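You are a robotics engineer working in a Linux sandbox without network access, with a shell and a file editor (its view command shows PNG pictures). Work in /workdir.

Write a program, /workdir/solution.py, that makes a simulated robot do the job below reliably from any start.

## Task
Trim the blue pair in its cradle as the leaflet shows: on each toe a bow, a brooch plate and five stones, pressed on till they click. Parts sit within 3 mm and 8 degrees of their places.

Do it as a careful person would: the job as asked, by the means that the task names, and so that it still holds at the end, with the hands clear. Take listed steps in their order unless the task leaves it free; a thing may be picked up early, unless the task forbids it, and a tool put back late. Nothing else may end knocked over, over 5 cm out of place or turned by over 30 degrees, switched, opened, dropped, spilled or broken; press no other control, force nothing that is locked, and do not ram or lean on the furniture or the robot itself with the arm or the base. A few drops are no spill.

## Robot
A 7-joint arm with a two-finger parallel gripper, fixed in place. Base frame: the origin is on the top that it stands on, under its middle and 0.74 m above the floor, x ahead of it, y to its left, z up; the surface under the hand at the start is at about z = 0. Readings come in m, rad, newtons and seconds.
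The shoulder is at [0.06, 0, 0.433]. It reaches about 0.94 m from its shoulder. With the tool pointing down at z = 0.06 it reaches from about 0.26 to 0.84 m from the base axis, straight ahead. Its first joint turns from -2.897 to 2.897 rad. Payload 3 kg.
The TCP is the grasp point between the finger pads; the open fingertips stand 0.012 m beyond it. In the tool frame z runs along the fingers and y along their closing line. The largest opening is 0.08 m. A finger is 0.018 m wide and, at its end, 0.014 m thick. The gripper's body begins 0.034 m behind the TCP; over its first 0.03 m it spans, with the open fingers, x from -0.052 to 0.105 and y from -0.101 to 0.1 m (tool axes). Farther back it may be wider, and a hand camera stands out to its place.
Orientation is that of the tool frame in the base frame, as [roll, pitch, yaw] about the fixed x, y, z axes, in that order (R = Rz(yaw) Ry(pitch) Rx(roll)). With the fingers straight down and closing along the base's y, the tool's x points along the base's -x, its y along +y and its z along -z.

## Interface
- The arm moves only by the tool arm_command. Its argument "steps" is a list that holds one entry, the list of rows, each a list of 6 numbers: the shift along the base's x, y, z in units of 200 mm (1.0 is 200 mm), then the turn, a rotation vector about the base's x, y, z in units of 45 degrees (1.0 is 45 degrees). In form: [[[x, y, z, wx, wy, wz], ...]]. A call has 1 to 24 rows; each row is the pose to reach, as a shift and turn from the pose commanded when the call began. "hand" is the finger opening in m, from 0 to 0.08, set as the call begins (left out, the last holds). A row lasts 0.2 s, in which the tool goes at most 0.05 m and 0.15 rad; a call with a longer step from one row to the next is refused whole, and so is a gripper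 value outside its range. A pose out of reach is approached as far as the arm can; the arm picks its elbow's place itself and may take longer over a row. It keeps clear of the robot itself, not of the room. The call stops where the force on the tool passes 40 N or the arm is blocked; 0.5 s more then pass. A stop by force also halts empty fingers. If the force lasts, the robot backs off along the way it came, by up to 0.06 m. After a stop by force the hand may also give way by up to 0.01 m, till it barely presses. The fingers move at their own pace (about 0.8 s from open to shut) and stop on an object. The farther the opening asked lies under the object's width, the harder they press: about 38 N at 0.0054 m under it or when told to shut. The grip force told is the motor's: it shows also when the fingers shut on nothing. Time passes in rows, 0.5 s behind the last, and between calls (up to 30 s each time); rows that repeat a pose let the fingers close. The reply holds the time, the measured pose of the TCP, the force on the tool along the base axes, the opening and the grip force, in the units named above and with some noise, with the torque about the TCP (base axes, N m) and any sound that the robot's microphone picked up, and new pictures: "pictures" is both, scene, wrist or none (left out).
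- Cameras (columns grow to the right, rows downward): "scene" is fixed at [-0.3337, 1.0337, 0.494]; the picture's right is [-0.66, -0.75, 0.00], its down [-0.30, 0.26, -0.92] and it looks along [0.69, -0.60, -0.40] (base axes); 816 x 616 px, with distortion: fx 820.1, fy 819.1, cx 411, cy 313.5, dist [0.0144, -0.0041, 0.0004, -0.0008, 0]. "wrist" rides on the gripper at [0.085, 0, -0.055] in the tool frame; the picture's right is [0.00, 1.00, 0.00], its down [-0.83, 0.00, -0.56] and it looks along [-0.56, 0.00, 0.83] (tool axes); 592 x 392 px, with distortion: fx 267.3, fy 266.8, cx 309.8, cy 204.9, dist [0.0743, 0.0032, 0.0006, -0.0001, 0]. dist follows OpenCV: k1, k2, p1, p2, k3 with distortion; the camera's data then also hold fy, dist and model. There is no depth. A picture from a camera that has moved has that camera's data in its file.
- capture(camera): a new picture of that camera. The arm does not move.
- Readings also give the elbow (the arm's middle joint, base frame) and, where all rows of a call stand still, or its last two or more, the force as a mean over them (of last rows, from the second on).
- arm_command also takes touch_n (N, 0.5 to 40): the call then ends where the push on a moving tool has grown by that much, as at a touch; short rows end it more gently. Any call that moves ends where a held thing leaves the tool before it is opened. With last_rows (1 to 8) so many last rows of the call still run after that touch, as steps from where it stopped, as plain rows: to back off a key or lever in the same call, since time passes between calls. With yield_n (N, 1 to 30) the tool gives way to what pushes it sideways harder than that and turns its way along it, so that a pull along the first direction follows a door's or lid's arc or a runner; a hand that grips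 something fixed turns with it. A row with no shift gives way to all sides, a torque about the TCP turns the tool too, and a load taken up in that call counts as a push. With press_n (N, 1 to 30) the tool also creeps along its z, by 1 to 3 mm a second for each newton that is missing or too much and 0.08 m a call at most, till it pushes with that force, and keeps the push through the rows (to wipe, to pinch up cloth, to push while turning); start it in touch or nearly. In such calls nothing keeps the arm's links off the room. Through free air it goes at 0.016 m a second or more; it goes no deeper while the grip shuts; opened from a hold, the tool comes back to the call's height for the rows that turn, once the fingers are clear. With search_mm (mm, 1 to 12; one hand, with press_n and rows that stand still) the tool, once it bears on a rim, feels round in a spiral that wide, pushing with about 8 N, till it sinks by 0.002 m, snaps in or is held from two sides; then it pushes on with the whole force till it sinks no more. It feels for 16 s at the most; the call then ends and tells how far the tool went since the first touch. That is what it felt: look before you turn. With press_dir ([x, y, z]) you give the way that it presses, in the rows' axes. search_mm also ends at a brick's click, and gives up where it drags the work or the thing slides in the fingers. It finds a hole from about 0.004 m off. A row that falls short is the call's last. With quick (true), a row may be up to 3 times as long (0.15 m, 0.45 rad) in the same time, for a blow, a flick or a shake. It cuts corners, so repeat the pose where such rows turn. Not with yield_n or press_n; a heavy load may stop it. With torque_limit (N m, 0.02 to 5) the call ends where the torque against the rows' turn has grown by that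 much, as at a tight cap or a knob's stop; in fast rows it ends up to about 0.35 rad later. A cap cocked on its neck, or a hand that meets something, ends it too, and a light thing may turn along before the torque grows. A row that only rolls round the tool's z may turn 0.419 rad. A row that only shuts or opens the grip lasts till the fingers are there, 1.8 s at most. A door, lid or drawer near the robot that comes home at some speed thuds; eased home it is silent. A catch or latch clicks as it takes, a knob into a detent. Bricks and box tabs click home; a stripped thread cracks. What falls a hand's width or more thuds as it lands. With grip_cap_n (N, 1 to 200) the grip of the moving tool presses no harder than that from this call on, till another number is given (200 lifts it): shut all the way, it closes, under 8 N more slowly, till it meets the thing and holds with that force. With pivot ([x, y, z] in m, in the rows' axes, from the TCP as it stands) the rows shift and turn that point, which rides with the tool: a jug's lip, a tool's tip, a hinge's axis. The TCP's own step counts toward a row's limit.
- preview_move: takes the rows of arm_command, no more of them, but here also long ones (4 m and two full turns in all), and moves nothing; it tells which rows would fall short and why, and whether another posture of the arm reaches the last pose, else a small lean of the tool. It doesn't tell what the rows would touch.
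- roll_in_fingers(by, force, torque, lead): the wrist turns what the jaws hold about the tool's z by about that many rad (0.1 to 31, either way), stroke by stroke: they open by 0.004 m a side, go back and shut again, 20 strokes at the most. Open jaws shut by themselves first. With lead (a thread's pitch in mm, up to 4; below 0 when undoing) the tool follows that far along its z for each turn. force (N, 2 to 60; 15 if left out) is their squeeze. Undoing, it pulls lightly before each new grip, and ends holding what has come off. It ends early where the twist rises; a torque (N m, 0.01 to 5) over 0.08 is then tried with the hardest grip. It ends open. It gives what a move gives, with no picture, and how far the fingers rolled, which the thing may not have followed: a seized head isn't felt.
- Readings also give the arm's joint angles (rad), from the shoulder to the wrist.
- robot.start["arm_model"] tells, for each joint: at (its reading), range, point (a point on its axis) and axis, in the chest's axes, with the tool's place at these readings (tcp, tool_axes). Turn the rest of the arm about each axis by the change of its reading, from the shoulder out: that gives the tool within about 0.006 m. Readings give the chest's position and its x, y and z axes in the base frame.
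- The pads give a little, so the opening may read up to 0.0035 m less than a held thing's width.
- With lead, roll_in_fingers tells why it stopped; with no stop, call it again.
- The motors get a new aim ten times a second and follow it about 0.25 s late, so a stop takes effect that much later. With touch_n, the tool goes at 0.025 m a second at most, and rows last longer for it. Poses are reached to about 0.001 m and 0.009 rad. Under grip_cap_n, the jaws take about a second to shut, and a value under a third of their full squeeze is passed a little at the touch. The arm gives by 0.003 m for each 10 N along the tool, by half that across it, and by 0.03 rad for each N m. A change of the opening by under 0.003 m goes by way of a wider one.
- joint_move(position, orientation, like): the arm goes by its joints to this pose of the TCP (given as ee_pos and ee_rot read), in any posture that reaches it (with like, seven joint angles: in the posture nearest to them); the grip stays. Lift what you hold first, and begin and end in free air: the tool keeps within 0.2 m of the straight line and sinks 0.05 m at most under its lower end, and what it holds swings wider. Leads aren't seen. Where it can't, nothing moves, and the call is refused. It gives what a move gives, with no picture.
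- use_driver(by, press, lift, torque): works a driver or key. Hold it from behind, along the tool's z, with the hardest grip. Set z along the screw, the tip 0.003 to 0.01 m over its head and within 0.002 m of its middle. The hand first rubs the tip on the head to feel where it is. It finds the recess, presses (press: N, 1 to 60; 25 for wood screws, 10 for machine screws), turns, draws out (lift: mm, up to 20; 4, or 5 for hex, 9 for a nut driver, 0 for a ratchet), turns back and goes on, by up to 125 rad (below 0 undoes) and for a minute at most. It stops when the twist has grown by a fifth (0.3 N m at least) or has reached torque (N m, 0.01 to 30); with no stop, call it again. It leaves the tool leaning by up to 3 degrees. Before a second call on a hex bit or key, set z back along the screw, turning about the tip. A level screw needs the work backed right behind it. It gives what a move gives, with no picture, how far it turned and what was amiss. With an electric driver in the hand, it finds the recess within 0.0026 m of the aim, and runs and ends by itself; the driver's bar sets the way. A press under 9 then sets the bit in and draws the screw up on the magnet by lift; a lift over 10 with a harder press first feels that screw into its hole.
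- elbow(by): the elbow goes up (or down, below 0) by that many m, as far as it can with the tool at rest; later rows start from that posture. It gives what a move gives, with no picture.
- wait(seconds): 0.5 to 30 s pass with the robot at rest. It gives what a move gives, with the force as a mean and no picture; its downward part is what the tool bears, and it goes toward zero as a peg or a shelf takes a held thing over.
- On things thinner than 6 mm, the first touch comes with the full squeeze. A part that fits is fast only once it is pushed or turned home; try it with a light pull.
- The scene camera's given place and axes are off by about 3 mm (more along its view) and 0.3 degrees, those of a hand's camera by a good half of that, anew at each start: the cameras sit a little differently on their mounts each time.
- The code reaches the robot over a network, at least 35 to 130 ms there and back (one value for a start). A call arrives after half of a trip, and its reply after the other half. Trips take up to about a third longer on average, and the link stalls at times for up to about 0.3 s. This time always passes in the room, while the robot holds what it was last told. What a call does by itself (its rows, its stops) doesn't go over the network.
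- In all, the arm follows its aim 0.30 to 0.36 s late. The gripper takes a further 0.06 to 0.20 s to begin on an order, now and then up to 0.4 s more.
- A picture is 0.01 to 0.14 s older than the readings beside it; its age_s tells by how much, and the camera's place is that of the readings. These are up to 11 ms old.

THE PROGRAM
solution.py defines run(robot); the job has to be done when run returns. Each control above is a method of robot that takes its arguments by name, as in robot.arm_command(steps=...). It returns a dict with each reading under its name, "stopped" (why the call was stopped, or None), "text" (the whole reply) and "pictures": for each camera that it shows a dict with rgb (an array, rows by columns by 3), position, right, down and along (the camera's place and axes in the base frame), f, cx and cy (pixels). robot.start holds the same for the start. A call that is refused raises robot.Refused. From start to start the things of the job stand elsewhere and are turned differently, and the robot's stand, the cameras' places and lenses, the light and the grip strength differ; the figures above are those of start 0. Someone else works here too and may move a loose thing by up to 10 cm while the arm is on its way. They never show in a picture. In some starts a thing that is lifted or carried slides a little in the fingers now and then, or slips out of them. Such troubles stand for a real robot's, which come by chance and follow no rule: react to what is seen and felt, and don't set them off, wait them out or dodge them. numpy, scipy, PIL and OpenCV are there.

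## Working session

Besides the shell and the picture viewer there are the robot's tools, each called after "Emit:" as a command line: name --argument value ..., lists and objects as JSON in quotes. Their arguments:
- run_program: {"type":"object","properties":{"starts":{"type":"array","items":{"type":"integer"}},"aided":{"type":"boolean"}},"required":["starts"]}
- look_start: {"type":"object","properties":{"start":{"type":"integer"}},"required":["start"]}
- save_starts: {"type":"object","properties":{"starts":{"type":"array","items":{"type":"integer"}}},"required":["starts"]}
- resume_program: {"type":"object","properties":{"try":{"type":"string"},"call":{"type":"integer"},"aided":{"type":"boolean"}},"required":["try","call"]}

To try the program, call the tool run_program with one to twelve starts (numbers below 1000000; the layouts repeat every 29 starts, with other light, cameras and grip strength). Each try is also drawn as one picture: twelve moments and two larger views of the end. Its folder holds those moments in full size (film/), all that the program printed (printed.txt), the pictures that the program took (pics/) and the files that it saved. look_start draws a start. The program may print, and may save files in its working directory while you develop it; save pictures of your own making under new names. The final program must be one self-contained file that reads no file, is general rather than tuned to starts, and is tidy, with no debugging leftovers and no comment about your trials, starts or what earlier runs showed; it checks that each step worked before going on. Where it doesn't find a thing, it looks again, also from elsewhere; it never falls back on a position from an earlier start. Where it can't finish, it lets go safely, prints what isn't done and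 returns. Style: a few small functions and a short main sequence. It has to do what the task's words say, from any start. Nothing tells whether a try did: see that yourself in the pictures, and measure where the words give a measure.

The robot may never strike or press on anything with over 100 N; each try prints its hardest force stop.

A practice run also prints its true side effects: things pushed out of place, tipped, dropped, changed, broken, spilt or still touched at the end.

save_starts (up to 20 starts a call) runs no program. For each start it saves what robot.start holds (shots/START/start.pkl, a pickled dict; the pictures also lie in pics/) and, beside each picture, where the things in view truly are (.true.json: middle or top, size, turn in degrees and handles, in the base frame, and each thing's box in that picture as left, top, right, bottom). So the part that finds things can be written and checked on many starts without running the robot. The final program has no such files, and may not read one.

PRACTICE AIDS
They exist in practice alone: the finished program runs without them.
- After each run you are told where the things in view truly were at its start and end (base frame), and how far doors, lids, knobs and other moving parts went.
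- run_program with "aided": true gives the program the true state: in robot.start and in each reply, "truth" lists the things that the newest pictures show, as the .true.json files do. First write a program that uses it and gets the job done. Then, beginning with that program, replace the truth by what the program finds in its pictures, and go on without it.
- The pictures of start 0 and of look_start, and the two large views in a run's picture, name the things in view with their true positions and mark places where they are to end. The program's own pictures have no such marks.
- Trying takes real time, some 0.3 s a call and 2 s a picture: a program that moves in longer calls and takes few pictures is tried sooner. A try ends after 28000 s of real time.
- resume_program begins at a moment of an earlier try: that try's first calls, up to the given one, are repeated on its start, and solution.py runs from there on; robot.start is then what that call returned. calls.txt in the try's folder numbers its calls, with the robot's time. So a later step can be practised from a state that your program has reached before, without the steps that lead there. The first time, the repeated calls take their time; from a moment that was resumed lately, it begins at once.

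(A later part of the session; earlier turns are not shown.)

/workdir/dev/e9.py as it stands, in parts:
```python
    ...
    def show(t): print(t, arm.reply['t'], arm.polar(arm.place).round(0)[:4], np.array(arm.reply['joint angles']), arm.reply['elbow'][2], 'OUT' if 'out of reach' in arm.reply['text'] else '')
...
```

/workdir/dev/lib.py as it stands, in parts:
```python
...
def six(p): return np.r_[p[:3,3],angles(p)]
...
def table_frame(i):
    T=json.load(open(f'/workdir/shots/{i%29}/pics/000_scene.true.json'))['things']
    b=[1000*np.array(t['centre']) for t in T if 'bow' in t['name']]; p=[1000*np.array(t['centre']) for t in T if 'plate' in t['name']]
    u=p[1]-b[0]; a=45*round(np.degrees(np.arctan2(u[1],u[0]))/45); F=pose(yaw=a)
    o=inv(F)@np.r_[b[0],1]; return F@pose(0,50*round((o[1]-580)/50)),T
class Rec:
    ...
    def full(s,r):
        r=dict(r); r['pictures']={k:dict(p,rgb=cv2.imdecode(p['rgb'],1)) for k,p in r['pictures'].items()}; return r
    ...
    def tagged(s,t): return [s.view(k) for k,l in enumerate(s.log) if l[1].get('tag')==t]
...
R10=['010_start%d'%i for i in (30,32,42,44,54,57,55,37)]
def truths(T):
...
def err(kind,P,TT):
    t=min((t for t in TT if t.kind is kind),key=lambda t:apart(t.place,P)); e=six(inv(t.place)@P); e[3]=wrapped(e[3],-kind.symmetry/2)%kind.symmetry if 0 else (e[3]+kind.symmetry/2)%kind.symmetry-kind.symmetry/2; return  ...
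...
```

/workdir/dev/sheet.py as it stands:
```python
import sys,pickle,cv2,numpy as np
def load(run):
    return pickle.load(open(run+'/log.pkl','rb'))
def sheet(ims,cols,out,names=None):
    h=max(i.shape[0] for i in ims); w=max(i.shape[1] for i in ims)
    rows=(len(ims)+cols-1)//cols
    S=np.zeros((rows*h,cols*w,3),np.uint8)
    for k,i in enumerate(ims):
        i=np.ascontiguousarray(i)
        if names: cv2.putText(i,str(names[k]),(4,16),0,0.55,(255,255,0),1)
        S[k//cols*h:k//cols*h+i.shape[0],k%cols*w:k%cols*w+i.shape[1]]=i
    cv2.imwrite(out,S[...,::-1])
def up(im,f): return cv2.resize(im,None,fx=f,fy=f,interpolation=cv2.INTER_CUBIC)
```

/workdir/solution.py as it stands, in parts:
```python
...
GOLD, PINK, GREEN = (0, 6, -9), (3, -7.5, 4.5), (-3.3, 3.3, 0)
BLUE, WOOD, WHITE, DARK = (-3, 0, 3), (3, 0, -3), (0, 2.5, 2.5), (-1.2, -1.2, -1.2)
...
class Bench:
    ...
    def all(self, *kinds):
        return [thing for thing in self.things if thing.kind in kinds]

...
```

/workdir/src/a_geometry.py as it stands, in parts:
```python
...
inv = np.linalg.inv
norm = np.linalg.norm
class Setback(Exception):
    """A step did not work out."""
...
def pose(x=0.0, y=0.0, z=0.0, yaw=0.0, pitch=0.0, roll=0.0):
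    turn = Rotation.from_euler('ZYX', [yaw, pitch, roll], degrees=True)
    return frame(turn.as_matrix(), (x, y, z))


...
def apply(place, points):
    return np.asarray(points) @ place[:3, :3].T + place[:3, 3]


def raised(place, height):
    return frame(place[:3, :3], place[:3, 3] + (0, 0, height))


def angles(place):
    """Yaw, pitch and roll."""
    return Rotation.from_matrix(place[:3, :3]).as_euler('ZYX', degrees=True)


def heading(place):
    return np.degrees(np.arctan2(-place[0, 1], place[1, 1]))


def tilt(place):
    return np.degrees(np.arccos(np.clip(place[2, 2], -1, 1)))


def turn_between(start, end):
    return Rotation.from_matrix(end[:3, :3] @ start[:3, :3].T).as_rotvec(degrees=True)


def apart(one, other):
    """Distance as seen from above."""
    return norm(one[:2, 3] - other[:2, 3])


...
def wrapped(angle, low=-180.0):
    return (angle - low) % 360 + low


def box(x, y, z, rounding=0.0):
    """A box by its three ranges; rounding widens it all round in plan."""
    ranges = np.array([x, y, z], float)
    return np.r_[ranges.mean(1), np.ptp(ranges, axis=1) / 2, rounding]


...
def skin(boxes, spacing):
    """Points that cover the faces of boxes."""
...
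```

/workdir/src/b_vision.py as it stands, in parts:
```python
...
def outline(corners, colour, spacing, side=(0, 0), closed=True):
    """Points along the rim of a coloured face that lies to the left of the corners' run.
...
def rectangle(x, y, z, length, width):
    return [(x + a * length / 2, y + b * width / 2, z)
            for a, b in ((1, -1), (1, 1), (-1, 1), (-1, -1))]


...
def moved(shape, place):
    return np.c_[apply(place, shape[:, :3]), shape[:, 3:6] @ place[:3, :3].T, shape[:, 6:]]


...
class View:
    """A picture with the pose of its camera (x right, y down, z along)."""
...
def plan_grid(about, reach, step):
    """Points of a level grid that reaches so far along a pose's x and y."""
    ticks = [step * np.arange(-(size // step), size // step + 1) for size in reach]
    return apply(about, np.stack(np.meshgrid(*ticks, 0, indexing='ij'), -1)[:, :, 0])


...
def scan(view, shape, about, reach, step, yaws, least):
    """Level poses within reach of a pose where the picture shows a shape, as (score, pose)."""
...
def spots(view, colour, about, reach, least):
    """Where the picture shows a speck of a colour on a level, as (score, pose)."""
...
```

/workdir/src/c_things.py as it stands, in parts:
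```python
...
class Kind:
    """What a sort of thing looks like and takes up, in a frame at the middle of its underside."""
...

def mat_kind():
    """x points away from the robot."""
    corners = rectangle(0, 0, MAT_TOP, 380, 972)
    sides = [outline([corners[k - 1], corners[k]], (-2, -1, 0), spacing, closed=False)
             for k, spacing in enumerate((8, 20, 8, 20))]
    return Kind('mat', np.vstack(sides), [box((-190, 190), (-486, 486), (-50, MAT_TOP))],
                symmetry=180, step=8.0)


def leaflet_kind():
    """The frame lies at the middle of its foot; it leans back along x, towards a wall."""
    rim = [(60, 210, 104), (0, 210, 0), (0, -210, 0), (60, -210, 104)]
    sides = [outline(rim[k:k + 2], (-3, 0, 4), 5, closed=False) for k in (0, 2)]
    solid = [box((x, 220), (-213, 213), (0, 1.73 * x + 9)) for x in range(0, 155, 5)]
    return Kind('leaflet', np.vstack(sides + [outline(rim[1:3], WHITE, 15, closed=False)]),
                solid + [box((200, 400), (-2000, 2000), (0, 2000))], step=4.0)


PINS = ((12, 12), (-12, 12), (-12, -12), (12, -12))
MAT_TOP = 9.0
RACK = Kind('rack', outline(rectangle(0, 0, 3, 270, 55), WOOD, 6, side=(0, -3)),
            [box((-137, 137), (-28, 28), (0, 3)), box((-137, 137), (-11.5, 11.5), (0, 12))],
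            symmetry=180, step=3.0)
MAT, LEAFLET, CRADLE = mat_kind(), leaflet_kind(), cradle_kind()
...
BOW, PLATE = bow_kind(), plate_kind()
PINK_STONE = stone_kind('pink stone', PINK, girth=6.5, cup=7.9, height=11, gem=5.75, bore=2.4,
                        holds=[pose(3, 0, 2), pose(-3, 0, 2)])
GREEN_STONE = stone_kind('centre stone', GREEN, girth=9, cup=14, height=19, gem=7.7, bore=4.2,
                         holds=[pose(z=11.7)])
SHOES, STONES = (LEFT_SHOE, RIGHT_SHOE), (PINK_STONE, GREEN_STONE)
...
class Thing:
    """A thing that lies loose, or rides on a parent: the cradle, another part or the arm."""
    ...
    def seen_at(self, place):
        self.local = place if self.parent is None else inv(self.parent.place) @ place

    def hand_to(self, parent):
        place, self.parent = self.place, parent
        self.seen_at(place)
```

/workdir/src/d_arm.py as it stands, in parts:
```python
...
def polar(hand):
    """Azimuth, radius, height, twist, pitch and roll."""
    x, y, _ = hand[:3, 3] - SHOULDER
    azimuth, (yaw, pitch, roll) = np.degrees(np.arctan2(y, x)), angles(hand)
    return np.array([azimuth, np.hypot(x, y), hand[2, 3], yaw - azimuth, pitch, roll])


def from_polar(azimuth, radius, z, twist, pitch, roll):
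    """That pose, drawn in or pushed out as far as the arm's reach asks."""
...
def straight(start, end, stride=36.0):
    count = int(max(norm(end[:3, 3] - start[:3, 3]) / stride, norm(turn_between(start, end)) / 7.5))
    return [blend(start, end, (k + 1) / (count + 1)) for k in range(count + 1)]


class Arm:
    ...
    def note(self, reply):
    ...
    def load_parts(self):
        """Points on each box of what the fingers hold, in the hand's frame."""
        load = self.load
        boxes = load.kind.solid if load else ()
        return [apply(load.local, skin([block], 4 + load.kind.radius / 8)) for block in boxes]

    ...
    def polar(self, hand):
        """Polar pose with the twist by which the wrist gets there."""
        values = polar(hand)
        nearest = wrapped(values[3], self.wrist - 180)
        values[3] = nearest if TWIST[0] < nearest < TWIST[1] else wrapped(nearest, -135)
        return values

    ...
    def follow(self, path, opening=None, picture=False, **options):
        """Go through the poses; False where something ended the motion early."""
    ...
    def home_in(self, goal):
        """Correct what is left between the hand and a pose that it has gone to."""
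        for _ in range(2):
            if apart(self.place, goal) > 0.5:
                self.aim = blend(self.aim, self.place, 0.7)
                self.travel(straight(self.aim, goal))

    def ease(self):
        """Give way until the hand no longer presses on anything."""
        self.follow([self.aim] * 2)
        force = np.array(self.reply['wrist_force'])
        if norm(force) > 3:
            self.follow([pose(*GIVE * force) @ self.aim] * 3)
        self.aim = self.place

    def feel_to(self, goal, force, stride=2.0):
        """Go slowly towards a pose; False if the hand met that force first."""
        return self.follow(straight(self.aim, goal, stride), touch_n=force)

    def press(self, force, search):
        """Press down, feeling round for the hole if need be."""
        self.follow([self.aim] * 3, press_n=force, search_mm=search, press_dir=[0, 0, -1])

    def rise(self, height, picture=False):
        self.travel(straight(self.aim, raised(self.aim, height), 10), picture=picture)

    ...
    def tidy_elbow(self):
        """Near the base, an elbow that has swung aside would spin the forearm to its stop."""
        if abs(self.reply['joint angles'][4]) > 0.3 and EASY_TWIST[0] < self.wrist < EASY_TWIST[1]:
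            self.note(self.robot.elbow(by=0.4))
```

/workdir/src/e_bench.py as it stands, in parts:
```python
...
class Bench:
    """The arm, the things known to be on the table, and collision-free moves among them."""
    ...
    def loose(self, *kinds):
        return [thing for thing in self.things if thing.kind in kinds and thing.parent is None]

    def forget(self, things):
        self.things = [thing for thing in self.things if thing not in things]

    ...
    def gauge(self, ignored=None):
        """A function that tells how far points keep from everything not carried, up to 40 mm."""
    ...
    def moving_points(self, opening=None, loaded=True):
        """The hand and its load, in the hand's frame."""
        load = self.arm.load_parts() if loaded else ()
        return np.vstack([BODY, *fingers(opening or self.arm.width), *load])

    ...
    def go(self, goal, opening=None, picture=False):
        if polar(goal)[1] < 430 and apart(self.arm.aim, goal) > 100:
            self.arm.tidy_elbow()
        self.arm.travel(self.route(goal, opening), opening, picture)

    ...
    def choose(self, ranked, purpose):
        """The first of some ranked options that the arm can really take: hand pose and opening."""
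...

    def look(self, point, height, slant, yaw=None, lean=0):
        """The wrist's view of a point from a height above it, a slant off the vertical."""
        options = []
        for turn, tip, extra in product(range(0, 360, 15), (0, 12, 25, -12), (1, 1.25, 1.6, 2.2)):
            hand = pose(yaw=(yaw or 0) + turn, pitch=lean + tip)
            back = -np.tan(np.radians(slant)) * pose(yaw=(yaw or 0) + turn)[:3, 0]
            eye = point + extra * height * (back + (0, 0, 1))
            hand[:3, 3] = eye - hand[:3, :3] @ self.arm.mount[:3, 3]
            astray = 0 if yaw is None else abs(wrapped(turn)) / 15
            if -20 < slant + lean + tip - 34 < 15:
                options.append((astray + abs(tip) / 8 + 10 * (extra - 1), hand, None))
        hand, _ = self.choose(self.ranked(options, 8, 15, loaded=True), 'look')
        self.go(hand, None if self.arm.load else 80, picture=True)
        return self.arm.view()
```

```bash
cd /workdir && python3 - <<'E'
s=open('src/e_bench.py').read()
a=s.index('    def look(')
s=s[:a]+'''    def look(self, point, height, slant, yaw=None, lean=0):
        """The wrist's view of a point from a height above it, a slant off the vertical."""
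        options, opening = [], None if self.arm.load else 80
        eye = height * np.array([-np.tan(np.radians(slant)), 0, 1])
        for turn, tip, extra in product(range(0, 360, 15), (0, 12, -12, 25), (1, 1.25, 1.6, 2.2)):
            hand = (pose(*point, (yaw or 0) + turn, tip) @ pose(*extra * eye, pitch=lean)
                    @ pose(*-self.arm.mount[:3, 3]))
            astray = 0 if yaw is None else abs(wrapped(turn)) / 15
            options.append((astray + abs(tip) / 8 + 10 * (extra - 1), hand, opening))
        hand, _ = self.choose(self.ranked(options, 8, 15, loaded=True), 'look')
        self.go(hand, opening, picture=True)
        return self.arm.view()


'''
open('src/e_bench.py','w').write(s)
E
cat > src/f_find.py <<'E'
# ---------------------------------------------------------------- finding things

WORK_AREA = (400, 620)      # about the middle of the mat
STATIONS = list(product((-230, 70), (-340, 0, 340)))


def matches(views, kind, about, reach, least, yaws=None):
    """Where the views show a kind of thing, as (score, pose, view), the best first."""
    step, yaws = max(kind.step, 3), kind.yaws if yaws is None else yaws
    found = [(score, place, view) for view in views
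             for score, place in scan(view, kind.shape, about, reach, step, yaws, least)]
    return sorted(found, key=lambda match: -match[0])


def find(views, kind, about, reach, least, yaws=None):
    """The pose of the one large thing of a kind."""
    found = matches(views, kind, about, reach, least, yaws)
    if not found:
        raise Setback(f'the {kind.name} is not in view')
    return fit(kind.shape, found[0][1], views, (10, 10, 0, 2), 2 * kind.step)[0]


def find_mat(views, about):
    place = find(views, MAT, about, (450, 450), 0.2)
    return place if place[:2, 0] @ place[:2, 3] > 0 else place @ pose(yaw=180)


def overviews(bench, mat):
    return [bench.look(mat[:3, 3], 600, 5, heading(mat), lean) for lean in (30, 14)]


def note_lead(bench, kind, score, place, view):
    """Note a match as a loose thing, unless something known holds that spot or hides it."""
    point, size = place[:3, 3], kind.solid[0, 2] + kind.solid[0, 5]
    ray = (view.eye[:3, 3] - point) / (view.eye[2, 3] - point[2])
    floor = bench.floor(point)
    middle = point + ray * (floor + 0.7 * size - point[2]) if kind in STONES else point
    start = np.r_[middle[:2], floor + 6]
    if bench.gauge()(start + np.outer(np.arange(0, 250, 5), ray)) > 3:
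        doubt = sum(norm(spot[:2] - middle[:2]) < 15 for spot in bench.barren)
        doubt += kind in STONES and floor > MAT_TOP
        bench.things.append(Thing(kind, pose(*middle[:2], floor, heading(place)), None,
                                  score * 0.3 ** doubt))
        return True
    return False


def take_stock(bench, views):
    """Replace what is known of the loose things by what some wide views show."""
    mat, cradle = bench.loose(MAT)[0].place, bench.loose(CRADLE)[0]
    place = find(views, CRADLE, raised(mat, MAT_TOP), WORK_AREA, 0.35)
    if np.abs(place - cradle.place).max() > 6 or abs(angles(inv(place) @ cradle.place)[0]) > 2:
        cradle.seen_at(place)
    bench.forget(bench.loose(RACK, *SHOES, BOW, PLATE, *STONES))
    for kinds, level, most in ((SHOES, 9, 1), ([RACK], 9, 1), ([BOW], 18, 2), ([PLATE], 18, 2)):
        found = [(kind, *match) for kind in kinds
                 for match in matches(views, kind, raised(mat, level), WORK_AREA, 0.4)]
        for kind, *match in sorted(found, key=lambda match: -match[1]):
            known = sum(thing.kind is kind for thing in bench.things)
            if known < most + sum(thing.score < 0.3 for thing in bench.loose(kind)):
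                note_lead(bench, kind, *match)
    for kind, colour, weight in ((GREEN_STONE, GREEN, 1), (PINK_STONE, PINK, 1),
                                 (PINK_STONE, GOLD, 0.4)):
        found = [(weight * score, place, view) for view in views
                 for score, place in spots(view, colour, raised(mat, 18), WORK_AREA, 0.25 / weight)]
        for match in sorted(found, key=lambda match: -match[0]):
            note_lead(bench, kind, *match)


def survey(bench, closely=False):
    mat = bench.loose(MAT)[0].place
    if closely:
        views = [bench.look(apply(mat, (x, y, MAT_TOP)), 330, 15, lean=12) for x, y in STATIONS]
    else:
        views = overviews(bench, mat)
    take_stock(bench, views)


def calibrate(bench):
    """Find how the wrist camera really sits, by looking at the cradle from three sides."""
    arm, cradle = bench.arm, bench.loose(CRADLE)[0]
    views = [bench.look(cradle.middle, 190, 30, polar(cradle.place)[0] + twist)
             for twist in (-70, 45, 160)]
    place = cradle.place
    for reach in (7, 2):
        place, quality = fit(CRADLE.shape, place, views, (5, 5, 0.5, 2), reach,
                             mount_slack=(3, 3, 3, 0.3, 0.3, 0.3))
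    if quality < 0.45:
        raise Setback('the cradle was not seen clearly')
    cradle.seen_at(place)
    arm.mount = inv(arm.place) @ views[-1].eye


def explore(bench):
    """Find the mat, the leaflet, the cradle and the parts."""
    scene = View(bench.arm.robot.capture(camera='scene')['pictures']['scene'])
    mat = find_mat([scene], pose(350, 100))
    mat = find_mat([bench.look(mat[:3, 3], 600, 5, heading(mat), 22)], mat)
    views = overviews(bench, mat)
    mat = find_mat(views, mat)
    leaflet = find(views, LEAFLET, mat @ pose(200), (40, 400), 0.2, yaws=[0])
    cradle = find(views, CRADLE, raised(mat, MAT_TOP), WORK_AREA, 0.35)
    bench.things[1:] = [Thing(MAT, mat), Thing(LEAFLET, leaflet), Thing(CRADLE, cradle)]
    take_stock(bench, views)
    calibrate(bench)


def sightings(bench, view, kinds, point, reach):
    """The small parts that a close view shows about a point, the clearest first."""
    def levels(centre, spread):
        return {bench.floor(centre + (x, y, 0)) for x, y in product((-spread, 0, spread), repeat=2)}

    found = []
    for kind, level in product(kinds, levels(point, reach / 2)):
        for shape, rest in [(kind.shape, pose()), *kind.fallen]:
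            yaws = kind.yaws if tilt(rest) != 90 else range(0, 360, 15)
            about = pose(*point[:2], level)
            for _, place in scan(view, shape, about, (reach, reach), kind.step / 1.5, yaws, 0.4)[:4]:
                place, quality = fit(shape, place, [view], (2, 2, 0, 8), 2.5)
                if quality > 0.55 and level in levels(place[:3, 3], 3):
                    found.append(Thing(kind, place @ rest, None, 1 + quality))
    distinct = []
    for thing in sorted(found, key=lambda thing: -thing.score):
        if all(norm(thing.middle - other.middle) > 1.8 * thing.kind.radius for other in distinct):
            distinct.append(thing)
    return distinct


def examine_small(bench, lead):
    """Put what a close look shows in the place of a lead and of its neighbours."""
    kinds, point = STONES if lead.kind in STONES else [lead.kind], lead.middle
    view = bench.look(point, lead.kind.distance, 20)
    for thing in bench.loose(MAT, RACK):
        thing.seen_at(fit(thing.kind.shape, thing.place, [view], (1.5, 1.5, 0, 0.2), 4)[0])
    found = sightings(bench, view, kinds, point, 40)
    bench.forget([lead] + [thing for thing in bench.loose(*kinds) for seen in found
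                           if norm(thing.middle - seen.middle) < 18])
    bench.things += found
    return [thing for thing in found if norm(thing.middle - point) < 25]


def measure_shoe(bench, shoe):
    """The pose of a shoe by two close looks from its toe, and how well it matches."""
    kind, place = shoe.kind, shoe.place
    views = [bench.look(apply(place, (55, 0, 45)), kind.distance, slant, heading(place))
             for slant in (22, 38)]
    found = matches(views, kind, place, (25, 25), 0.4, yaws=range(-16, 17, 2))
    place = fit(kind.shape, found[0][1] if found else place, views, (4, 4, 4, 3, 3, 2), 6)[0]
    return fit(kind.shape, place, views, (2, 2, 2, 2, 2, 2))


def locate(bench, kind):
    """A loose part of a kind, as a close look has just shown it."""
    def promise(thing):
        return min(thing.score, 0.7) * (1 if thing.kind is kind else 0.5 * (thing.score < 0.7))

    for _ in range(5):
        leads = bench.loose(*STONES) if kind in STONES else bench.loose(kind)
        lead = max(leads, default=None,
                   key=lambda thing: promise(thing) - abs(polar(thing.place)[1] - 480) / 2000)
        if lead is None or promise(lead) == 0:
            break
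        if kind in SHOES:
            lead.local, quality = measure_shoe(bench, lead)
            found = [lead] if quality > 0.45 else []
        else:
            found = examine_small(bench, lead)
        for thing in found:
            if thing.kind is kind:
                return thing
        if not found:
            bench.barren.append(lead.middle)
            if lead.score > 0.5:
                break
    raise Setback(f'no {kind.name} was found')


E
cat > src/g_handle.py <<'E'
# ---------------------------------------------------------------- handling parts

LEANS = (0, 8, -8, 15, -15, 22, -22, 32, 45)


def grip_at(tips, lean):
    """The hand's pose with its fingertips at a pose, leaning about their closing line."""
    hand = pose(pitch=lean)
    contact, lowest = apply(hand, [(np.clip(lean / 4, -9, 9), 0, -TIP), (9 * np.sign(lean), 0, -TIP)])
    return tips @ pose(-contact[0], 0, -lowest[2]) @ hand


def seat_options(bench, kind, grip, site, width):
    """The ways to bring a part to its site with the hand at a given pose on the part."""
    hands = [site @ turn @ grip for turn in kind.turns]
    options = [(0, hand, width + 5) for hand in hands if tilt(hand) < 35]
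    return bench.ranked(options, least=0.3, ample=4)


def uprighting_lean(held):
    """The hand's lean in which what it holds stands most upright."""
    return min(range(-22, 46), key=lambda lean: tilt(pose(pitch=lean) @ held))


def pick_options(bench, part, site):
    """Grips on a part; those that cannot seat it, so that it must be set down first, cost more."""
    kind, place, options = part.kind, part.place, []
    upright, holds, turns = tilt(place) < 20, list(kind.holds), kind.turns
    if kind in STONES:
        holds = holds * upright + [(1, pose(x, 0, 1.8), holds[0][2]) for x in (0, 3, -3)]
    if not upright:
        lowest = apply(place, skin(kind.solid, 3))[:, 2].min()
        place = pose(*part.middle[:2], lowest, np.degrees(np.arctan2(place[1, 2], place[0, 2])))
        turns = [pose(), pose(yaw=180)] if tilt(part.place) < 135 else turns
    for (cost, tips, width), lean in product(holds, LEANS):
        grip = grip_at(tips, lean)
        seating = next(seat_options(bench, kind, grip, site, width), None) if upright else None
        for turn, (slack, haste) in product(turns, ((15, 0), (7, 2))):
            hand = place @ turn @ grip
            onward = seating[0] if seating else 20
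            if not upright:
                held = inv(hand) @ part.place
                onward = tilt(pose(pitch=uprighting_lean(held)) @ held) / 2
            options.append((cost + haste + abs(lean) / 5 + onward, hand, width + slack))
    return options


def let_go(bench):
    """Open the fingers, and leave what they held where it is."""
    arm = bench.arm
    arm.ease()
    arm.grip(min(80, arm.width + 10))
    arm.load.hand_to(None)
    arm.load = None


def pick(bench, part, site):
    arm = bench.arm
    ranked = bench.ranked(pick_options(bench, part, site), least=0.3, ample=5, ignored=part)
    hand, opening = bench.choose(ranked, f'grip the {part.kind.name}')
    bench.go(raised(hand, 12 + 0.25 * part.kind.radius + 8 * (part.kind is GREEN_STONE)), opening)
    arm.home_in(hand)
    if not arm.feel_to(hand, 4, stride=4):
        arm.ease()
        if arm.place[2, 3] > hand[2, 3] + 2:
            raise Setback(f'the fingers met something above the {part.kind.name}')
    arm.grip(0)
    if not 4 < opening - arm.width < 19.5:
        arm.grip(opening)
        raise Setback(f'the fingers did not close on the {part.kind.name}')
    part.hand_to(arm)
    arm.load = part
    arm.rise(25)


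def set_down(bench):
    """Stand what the hand holds on a free spot of the mat, as upright as it can."""
    arm, part, mat = bench.arm, bench.arm.load, bench.loose(MAT)[0].place
    points, middle = bench.moving_points(), apply(inv(arm.place), part.middle)
    lean, options = uprighting_lean(part.local), []
    for yaw in range(0, 360, 30):
        hand = pose(yaw=yaw, pitch=lean)
        hand[:3, 3] = *-apply(hand, middle)[:2], MAT_TOP + 3 - apply(hand, points)[:, 2].min()
        reach = np.abs(apply(hand, np.vstack(arm.load_parts()))[:, :2]).max(0) + 25
        for spot in plan_grid(mat, (190, 486) - reach, 35).reshape(-1, 3):
            there = pose(*spot) @ mat @ pose(*-mat[:3, 3] @ mat[:3, :3]) @ hand
            cost = abs(polar(there)[1] - 470) / 40 + apart(there, arm.place) / 200
            options.append((cost, there, arm.width + 10))
    hand, _ = bench.choose(bench.ranked(options, 1.5, 30, loaded=True), 'set a part down')
    bench.go(raised(hand, 12))
    arm.feel_to(raised(hand, -8), 2)
    let_go(bench)
    arm.rise(40)
    yaw = heading(part.place) if tilt(part.place) < 45 else 0
    part.local = pose(*part.place[:2, 3], MAT_TOP, yaw)


def check_load(arm, reach):
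    """Measure how the part sits in the fingers; gives how far that is from what was thought."""
    part = arm.load
    grip = inv(part.local)
    pivot = pose(*grip[:3, 3], heading(grip))
    slack = (3, 1, 3) if part.kind in STONES else (3, 2, 3, 3, 4, 1)
    place, quality = fit(moved(part.kind.shape, inv(pivot)), part.place @ pivot,
                         [arm.view(blanked=False)], slack, reach)
    if quality < 0.3:
        raise Setback(f'the {part.kind.name} is not between the fingers as it should be')
    shift = (place @ inv(pivot))[:3, 3] - part.place[:3, 3]
    part.seen_at(place @ inv(pivot))
    return shift


def check_host(bench, host, view):
    """Measure where the cradle, or a part on it, really is."""
    shapes = [moved(thing.kind.shape, thing.local) for thing in bench.things
              if thing.parent is host and thing.kind in STONES]
    slack = (2, 2, 0, 1 if host.kind in (CRADLE, *SHOES) else 4)
    place, quality = fit(np.vstack([host.kind.shape, *shapes]), host.place, [view], slack)
    if quality < 0.3:
        raise Setback(f'the {host.kind.name} is not where it was')
    host.seen_at(place)


def seat(bench, host, slot):
    """Put the held part on its host and press it home."""
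    arm, part, kind = bench.arm, bench.arm.load, bench.arm.load.kind

    def plan():
        ranked = seat_options(bench, kind, inv(part.local), host.place @ slot, arm.width)
        return bench.choose(ranked, f'seat the {kind.name}')[0]

    hand = plan()
    yaw, lean, _ = angles(hand)
    if kind in SHOES:
        view = bench.look(host.middle, 260, 20, yaw)
    else:
        view = bench.look((host.place @ slot)[:3, 3], kind.distance, 18 - lean, yaw, lean)
    check_load(arm, 5)
    check_host(bench, host, view)
    hand = plan()
    bench.go(raised(hand, kind.travel + 5))
    arm.home_in(hand)
    arm.clicked = False
    arm.feel_to(raised(hand, -6), 2.5)
    if kind not in SHOES and (arm.place[2, 3] - hand[2, 3] > kind.travel / 2 or kind in STONES):
        if not arm.clicked:
            arm.press(kind.push, search=3)
    arm.ease()
    if arm.place[2, 3] - hand[2, 3] > 2.5 or (kind in STONES and not arm.clicked):
        raise Setback(f'the {kind.name} did not go home')
    let_go(bench)
    part.parent = host
    part.local = min((slot @ turn for turn in kind.turns),
                     key=lambda local: norm(turn_between(host.place @ local, part.local)))


E
cat > src/h_main.py <<'E'
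# ---------------------------------------------------------------- the job

@dataclass(eq=False)
class Step:
    name: str
    kind: Kind
    host: object = None     # the step whose part this one's goes on
    slot: np.ndarray = None
    part: Thing = None


def leaflet_steps(cradle):
    """Shoes, bows, brooch plates, pink stones, centre stones."""
    shoes = [Step(kind.name, kind, cradle, pose(-60.5, y, 18))
             for kind, y in zip(SHOES, (-57.5, 57.5))]
    bows = [Step(f'bow on the {shoe.name}', BOW, shoe, pose(z=45)) for shoe in shoes]
    plates = [Step(f'brooch plate on the {bow.host.name}', PLATE, bow, pose(z=6)) for bow in bows]
    stones = [Step(f'{kind.name} on the {plate.name}', kind, plate, pose(x, y, 3))
              for kind, places in ((PINK_STONE, PINS), (GREEN_STONE, [(0, 0)]))
              for plate in plates for x, y in places]
    return shoes + bows + plates + stones


def fetch(bench, kind, site):
    """End with a part of a kind in a grip that can seat it."""
    arm = bench.arm
    for _ in range(4):
        if arm.load is None:
            pick(bench, locate(bench, kind), site)
        if next(seat_options(bench, kind, inv(arm.load.local), site, arm.width), None):
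            return
        set_down(bench)
    raise Setback(f'the {kind.name} could not be gripped upright')


def verify(bench, part):
    """Look whether a part that was let go of sits in its place."""
    arm, kind = bench.arm, part.kind
    if kind in SHOES:
        arm.rise(90)
        place, quality = measure_shoe(bench, part)
    else:
        arm.rise(50, picture=True)
        place, quality = fit(kind.shape, part.place, [arm.view()], (2, 2, 0, 5), 4)
    error = inv(part.place) @ place
    turned = 0 if kind in STONES else norm(turn_between(pose(), error))
    if quality < 0.35 or norm(error[:3, 3]) > 2.8 or turned > 7:
        part.hand_to(None)
        raise Setback(f'the {kind.name} does not sit in its place')
    if kind not in STONES:
        part.seen_at(place)


def do_step(bench, step):
    host = step.host.part
    fetch(bench, step.kind, host.place @ step.slot)
    part = bench.arm.load
    seat(bench, host, step.slot)
    verify(bench, part)
    step.part = part


def withdraw(bench):
    """Back away upwards into an easy posture."""
    arm = bench.arm
    arm.ease()
    if arm.load and arm.width < 4:
        bench.forget([arm.load])
        arm.load = None
    arm.follow(straight(arm.aim, raised(arm.aim, 25), 8))
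    bench.go(from_polar(polar(arm.aim)[0], 450, 330, 45, 0, 0))
    arm.tidy_elbow()


def persist(bench, action, *arguments):
    """Try something until it works, with a fresh look round after each setback."""
    for attempt in range(6):
        try:
            if attempt:
                withdraw(bench)
                if action is not explore:
                    survey(bench, closely=attempt % 3 == 0)
                if bench.arm.load and attempt % 2 == 0:
                    set_down(bench)
            action(bench, *arguments)
            return True
        except (Setback, bench.arm.robot.Refused) as setback:
            print(f'Setback: {setback}')
    return False


def run(robot):
    bench, cradle = Bench(robot), Step('cradle', CRADLE)
    steps = leaflet_steps(cradle)
    if persist(bench, explore):
        cradle.part = bench.loose(CRADLE)[0]
        for step in steps:
            if not persist(bench, do_step, step):
                break
    withdraw(bench)
    undone = [step.name for step in steps if step.part is None]
    print('Not done: ' + '; '.join(undone) if undone else 'Both shoes are trimmed.')
E
cat > dev/log.py <<'E'


# ---- dev logging
import pickle as _pk, sys as _sys, time as _time, functools as _ft
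_out = None; _tap = None
def _say(*a):
    _out.write(f"[{len(_tap.log)-1} {_tap.log[-1][2].get('t', 0):.0f}] " + ' '.join(str(x) for x in a) + '\n'); _out.flush()
def _six(p): return np.round(np.r_[p[:3, 3], angles(p)], 1).tolist()
class _Tap:
    def __init__(s, robot):
        s._r = robot; s.start = robot.start; s.Refused = robot.Refused; s.log = [('start', {}, s._slim(robot.start))]; s.n = 0
    @staticmethod
    def _slim(r):
        r = dict(r); P = r.get('pictures') or {}
        r['pictures'] = {k: dict(p, rgb=cv2.imencode('.png', p['rgb'])[1]) for k, p in P.items()}
        if 'truth' in r: r['text'] = '\n'.join(l for l in r['text'].split('\n') if not l.startswith('truth'))
        return r
    def __getattr__(s, name):
        def call(**kw):
            r = getattr(s._r, name)(**kw); s.log.append((name, kw, s._slim(r)))
            if name == 'arm_command':
                x = [l[:110] for l in r['text'].split('\n') if l.startswith(('heard', 'the tool went', 'out of reach'))]
                if r['stopped'] or x or 'press_n' in kw: _say('    .', (r['stopped'] or '')[:70], x, 'z', round(1000 * r['ee_pos'][2], 1), 'F', r['wrist_force'], 'w', r['grip_width'])
            elif name == 'preview_move' and 'fall short' in r['text']: _say('    preview', r['text'][:140].replace('\n', ' '))
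            elif name == 'elbow': _say('    elbow', r['joint angles'])
            return r
        return call
def _trace(name, show):
    f = globals()[name]
    @_ft.wraps(f)
    def g(*a, **k):
        t = _time.process_time()
        try: r = f(*a, **k)
        except Setback as e:
            if not getattr(e, 'said', 0): _say('SETBACK in', name, e); e.said = 1
            raise
        m = show(r, *a, **k)
        if m is not None: _say(name, m, f'({_time.process_time()-t:.0f}s)' if _time.process_time() - t > 2 else '')
        return r
    globals()[name] = g
def _things(b, *a): return '; '.join(f'{t.kind.name[:5]} {np.round(t.place[:3,3]).astype(int).tolist()} {heading(t.place):.0f} s{t.score:.2f}' for t in b.things[1:] if t.parent is None)
_depth = [0]
_fit = fit
def fit(shape, place, views, slack, *a, **k):
    r = _fit(shape, place, views, slack, *a, **k); who = _sys._getframe(1).f_code.co_name
    _tap.log[-1][1].setdefault('fits', []).append((who, shape.astype(np.float32), place, r[0], r[1], views[-1].eye))
    if who not in ('sightings', 'find', 'examine_small'): _say('   fit', who, _six(inv(place) @ r[0]), f'q{r[1]:.2f}')
    return r
_trace('take_stock', lambda r, b, v: _things(b))
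_trace('calibrate', lambda r, b: _six(b.arm.mount))
_trace('sightings', lambda r, *a: [(t.kind.name[:5], np.round(t.middle, 1).tolist(), round(tilt(t.place)), round(float(t.score), 2)) for t in r])
_trace('locate', lambda r, b, k: (k.name, _six(r.place)))
_trace('pick', lambda r, b, p, s: (_six(inv(p.local)), 'w', round(b.arm.width, 1), 'polar', np.round(b.arm.polar(b.arm.place)).tolist(), 'grip', b.arm.reply['grip_force']))
_trace('set_down', lambda r, b: _six(b.arm.place))
_trace('seat', lambda r, b, h, s: (_six(h.place @ s), 'hand', _six(b.arm.place), 'twist', round(b.arm.wrist)))
_trace('do_step', lambda r, b, s: 'DONE ' + s.name)
_trace('explore', lambda r, b: 'DONE'); _trace('withdraw', lambda r, b: ''); _trace('survey', lambda r, b, **k: None)
_run = run
def run(robot):
    global _out, _tap
    _out = open('out.txt', 'w'); _tap = _Tap(robot)
    try: _run(_tap)
    finally:
        _pk.dump(_tap.log, open('tap.pkl', 'wb')); print('cpu', round(_time.process_time()), 'calls', len(_tap.log))
E
cat > dev/t11.py <<'E'
from lib import *
class Rb: pass
for n in R10:
    r=Rec(n); F,_=table_frame(int(n.split('start')[1])); TT=truths(r.truth); t0=time.time()
    b=Bench(r); k=r.tagged('over')[0].k; b.arm.note(r.full(r.log[k][2])); v=b.arm.view()
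    m0=find_mat([View(r.start['pictures']['scene'])],pose(350,100))
    mat=find_mat([v],m0)
    try: L=find([v], LEAFLET, mat @ pose(200), (40, 400), 0.2, yaws=[0])
    except Setback: L=F@pose(545,440)
    c=find([v], CRADLE, raised(mat, MAT_TOP), WORK_AREA, 0.35)
    b.things[1:] = [Thing(MAT, mat), Thing(LEAFLET, L), Thing(CRADLE, c)]
    take_stock(b,[v])
    print(n[-2:],'scene',six(inv(F)@m0)[[0,1,3]],'mat',six(inv(F)@mat)[[0,1,3]],'leaf',six(inv(F)@L)[[0,1,3]],'rack',[six(inv(F)@t.place)[[0,1,3]] for t in b.loose(RACK)],round(time.time()-t0,1))
    print('    ',' '.join(f"{t.kind.name[:2]}{int(100*t.score)}:{int(norm(err(t.kind,t.place,TT)[:2]))}" for t in b.things[3:] if t.kind is not RACK))
E
python3 dev/t11.py
cat > dev/t1.py <<'E'
from lib import *
for i in range(29):
    F,T=table_frame(i); v=View(pickle.load(open(f'shots/{i}/start.pkl','rb'))['pictures']['scene'])
    print(i,six(inv(F)@find_mat([v],pose(350,100)))[[0,1,3]].round().astype(int).tolist(),end='; ')
E
python3 dev/t1.py
```

```text
30 scene [360.8 232.3   0.3] mat [350.9 223.7  -0.1] leaf [539.5 249.2  -1.2] rack [array([336.3, 577.7,  -0.1])] 8.9
     cr100:2 le78:5 ri64:210 bo97:3 bo94:1 br77:2 br74:3 ce172:209 ce36:324 ce10:295 ce10:309 ce34:11 ce28:715 ce8:117 ce7:154 ce7:141 ce7:196 pi141:2 pi139:3 pi137:1 pi136:4 pi136:2 pi131:2 pi127:4 pi118:3 pi39:372 pi8:202 pi7:106 pi48:137 pi42:10 pi41:11 pi39:10 pi25:479 pi7:113
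32 scene [342.3 103.5   1.2] mat [349.4  64.   -0.9] leaf [539.9   6.    0.1] rack [array([339.3, 577.2,   1. ])] 9.7
     cr100:1 ri94:1 le58:3 bo97:1 bo94:2 br81:1 br79:0 ce168:1 ce164:318 ce32:257 ce10:308 ce9:517 ce8:496 ce27:483 ce8:487 ce26:461 ce7:509 ce25:493 pi146:0 pi145:9 pi140:0 pi138:0 pi138:0 pi125:2 pi33:289 pi9:116 pi8:169 pi29:218 pi25:229 pi56:3 pi16:97 pi51:230 pi44:182 pi44:3 pi38:12 pi30:739 pi8:43 pi8:60 pi27:11 pi26:11 pi26:12 pi26:10
42 scene [355.1 227.4  -0.3] mat [350.1 222.8   1. ] leaf [541.8 440.1   0.2] rack [array([334.8, 576.6, 179.6])] 9.5
     cr100:2 ri88:2 le69:2 bo97:4 bo96:2 br72:1 br71:2 ce139:158 ce134:3 ce31:259 ce8:95 ce7:140 pi146:3 pi141:2 pi133:3 pi131:2 pi122:2 pi113:0 pi98:1 pi28:6 pi17:126 pi33:13 pi32:14 pi28:600 pi7:46
44 scene [339.6 226.6  -0.2] mat [345.  219.8   0.1] leaf [541.6 179.4  -1.1] rack [array([338.2, 573.8,   0.1])] 9.4
     cr100:2 ri81:3 le74:4 bo97:3 bo95:3 br80:2 br74:3 ce166:5 ce30:243 ce53:431 ce51:296 ce12:147 ce12:106 ce10:189 ce10:239 ce9:272 ce8:262 ce8:349 ce8:313 ce8:329 ce7:332 pi142:3 pi134:3 pi134:3 pi133:3 pi129:3 pi84:2 pi77:2 pi47:14 pi45:116 pi12:125 pi33:127 pi26:13
54 scene [359.9  52.4   0.2] mat [343.5 226.7  -0.1] leaf [541.2 183.2  -1.4] rack [array([338.1, 580.7,  -0.1])] 8.6
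     cr100:1 ri77:7 le52:6 bo95:4 bo94:3 br78:4 br75:3 ce151:1 ce34:125 ce59:460 ce14:133 ce13:111 ce13:112 ce13:135 ce10:279 ce9:304 ce9:278 ce9:284 ce9:310 ce8:285 pi137:3 pi136:3 pi132:3 pi129:2 pi127:3 pi125:4 pi39:3 pi45:5 pi41:65 pi12:113
57 scene [342.4  60.   -1.1] mat [345.8 225.5  -0.1] leaf [550.5 431.1  -1. ] rack [array([340.2, 579.5,  -0.1])] 9.5
     cr100:1 ri70:3 le63:1 bo96:2 bo94:3 br77:2 br76:2 ce168:229 ce160:1 ce31:352 ce11:353 ce10:270 ce10:307 ce34:745 ce10:232 ce8:395 ce8:439 ce8:417 ce7:384 ce7:475 ce7:459 pi131:1 pi130:3 pi129:0 pi127:2 pi121:2 pi114:2 pi93:3 pi81:2 pi16:95
55 scene [356.6 227.8  -0.1] mat [349.4 224.   -1.2] leaf [547.6 401.3  -0.5] rack [array([338.8, 575.3,   0.7])] 9.5
     cr100:0 le78:3 ri72:1 bo97:0 bo95:1 br77:1 br74:1 ce166:328 ce157:0 ce33:154 ce12:99 ce10:96 ce9:119 ce9:157 ce8:261 ce7:260 ce25:564 pi145:1 pi136:1 pi134:1 pi132:1 pi129:1 pi125:0 pi115:0 pi78:1 pi15:109 pi39:11 pi26:370 pi7:149
37 scene [346.5 223.5  -0. ] mat [353.  219.   -0.1] leaf [542.5 436.8   0.2] rack [array([335.9, 576. ,  -0.1])] 10.5
     cr100:3 ri79:4 le55:5 bo97:4 bo96:4 br79:4 br77:4 ce171:3 ce135:147 ce33:363 ce11:467 ce10:437 ce10:412 ce9:390 ce8:610 ce7:621 ce7:590 pi135:3 pi132:3 pi130:4 pi127:2 pi127:3 pi126:2 pi119:3 pi83:2 pi17:138 pi26:58 pi26:91 pi25:76
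0 [358, 222, 0]; 1 [354, 217, 0]; 2 [356, 70, 0]; 3 [347, 232, 0]; 4 [359, 213, 0]; 5 [344, 237, 0]; 6 [353, 227, 0]; 7 [359, 232, 0]; 8 [360, 230, 0]; 9 [356, 108, 0]; 10 [347, 239, 0]; 11 [354, 227, 0]; 12 [361, 227, 0]; 13 [358, 242, 0]; 14 [358, 231, 0]; 15 [339, 231, 0]; 16 [335, 221, 0]; 17 [345, 238, -2]; 18 [332, 227, -2]; 19 [363, 216, 0]; 20 [346, 237, -1]; 21 [354, 214, 0]; 22 [358, 232, 0]; 23 [344, 224, -2]; 24 [357, 231, 0]; 25 [340, 149, -1]; 26 [363, 231, 0]; 27 [347, -187, 0]; 28 [342, 115, 0]; 
```

```bash
cd /workdir && python3 - <<'E'
s=open('src/c_things.py').read()
a=s.index('def mat_kind'); b=s.index('def leaflet_kind')
s=s[:a]+'''def mat_kind():
    """x points away from the robot. Long edges that run on past the corners count against it."""
    faces = [outline(rectangle(0, 0, MAT_TOP, 380, 972), BLUE, 15)]
    for side, (start, end) in product((1, -1), ((500, 650), (-650, -500))):
        run = [(side * 190, side * start, MAT_TOP), (side * 190, side * end, MAT_TOP)]
        faces.append(outline(run, WOOD, 15, closed=False))
    return Kind('mat', np.vstack(faces), [box((-190, 190), (-486, 486), (-50, MAT_TOP))],
                symmetry=180, step=8.0)


'''+s[b:]
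open('src/c_things.py','w').write(s)
s=open('src/g_handle.py').read()
s=s.replace("there = pose(*spot) @ mat @ pose(*-mat[:3, 3] @ mat[:3, :3]) @ hand","there = pose(*spot, heading(mat)) @ hand")
open('src/g_handle.py','w').write(s)
E
python3 dev/t1.py; echo; python3 dev/t11.py | grep scene
```

```text
0 [349, 222, 0]; 1 [347, 226, 0]; 2 [346, 232, 0]; 3 [346, 224, 0]; 4 [352, 221, 0]; 5 [343, 227, 0]; 6 [345, 221, 0]; 7 [351, 225, 0]; 8 [351, 222, 0]; 9 [346, 312, 0]; 10 [345, 229, 0]; 11 [344, 221, 0]; 12 [351, 221, 0]; 13 [351, 225, 0]; 14 [350, 221, 0]; 15 [338, 222, 0]; 16 [330, 287, -1]; 17 [347, 233, 0]; 18 [337, 223, 0]; 19 [354, 225, 0]; 20 [343, 226, 0]; 21 [353, 223, 0]; 22 [349, 226, 0]; 23 [345, 220, 0]; 24 [348, 223, 0]; 25 [335, 228, 0]; 26 [353, 225, 0]; 27 [348, 224, 0]; 28 [342, 73, 0]; 
30 scene [352.1 221.3   0.3] mat [341.3 223.6  -0.1] leaf [539.5 249.2  -1.2] rack [array([335.9, 577.6,  -0.1])] 9.8
32 scene [340.4 223.8  -0.5] mat [345.6 214.8   0.1] leaf [539.9   6.    0.1] rack [array([339.1, 577.7,   0.1])] 9.4
42 scene [345.9 219.2  -0.3] mat [343.9 219.8   0.2] leaf [541.8 440.1   0.2] rack [array([336.6, 576.8, 178.7])] 9.3
44 scene [339.1 220.2  -0.3] mat [344.8 215.4   0.1] leaf [541.6 179.4  -1.1] rack [array([337.9, 575.4,   0.1])] 8.9
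54 scene [350.3 218.    0.1] mat [343.5 216.5  -0.1] leaf [541.1 183.2  -1.4] rack [array([338.3, 582.5,  -0.1])] 7.0
57 scene [342.3 223.1   0. ] mat [345.7 224.7  -0.1] leaf [550.5 431.1  -1. ] rack [array([340.1, 578.7,  -0.1])] 7.3
55 scene [347.3 223.5  -0.1] mat [344.8 220.   -0.2] leaf [547.5 401.3  -0.5] rack [array([340.1, 577. ,  -0.2])] 7.1
37 scene [345.  223.   -0.2] mat [343.1 217.1  -0.2] leaf [542.5 436.8   0.2] rack [array([338. , 574.2,  -0.2])] 7.0
```

```bash
cd /workdir && python3 - <<'E'
s=open('src/f_find.py').read()
s=s.replace('''    take_stock(bench, views)
    calibrate(bench)
''','''    take_stock(bench, views)
    calibrate(bench)
    survey(bench)
''')
s=s.replace('''    mat, cradle = bench.loose(MAT)[0].place, bench.loose(CRADLE)[0]
    place = find(''','''    for thing in bench.loose(MAT, LEAFLET):
        thing.seen_at(fit(thing.kind.shape, thing.place, views, (3, 3, 0, 0.3), 8)[0])
    mat, cradle = bench.loose(MAT)[0].place, bench.loose(CRADLE)[0]
    place = find(''')
s=s.replace("    mat = find_mat([bench.look(mat[:3, 3], 600, 5, heading(mat), 22)], mat)\n","")
s=s.replace("leaflet = find(views, LEAFLET","leaflet = find(views[1:], LEAFLET")
open('src/f_find.py','w').write(s)
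E
cat > dev/b.sh <<'E'
cd /workdir; cat src/[a-z]_*.py "$@" > solution.py; python3 -m py_compile solution.py && python3 -m pyflakes solution.py 2>/dev/null; rm -rf __pycache__
E
sh dev/b.sh dev/log.py
```

```text
(no output)
```

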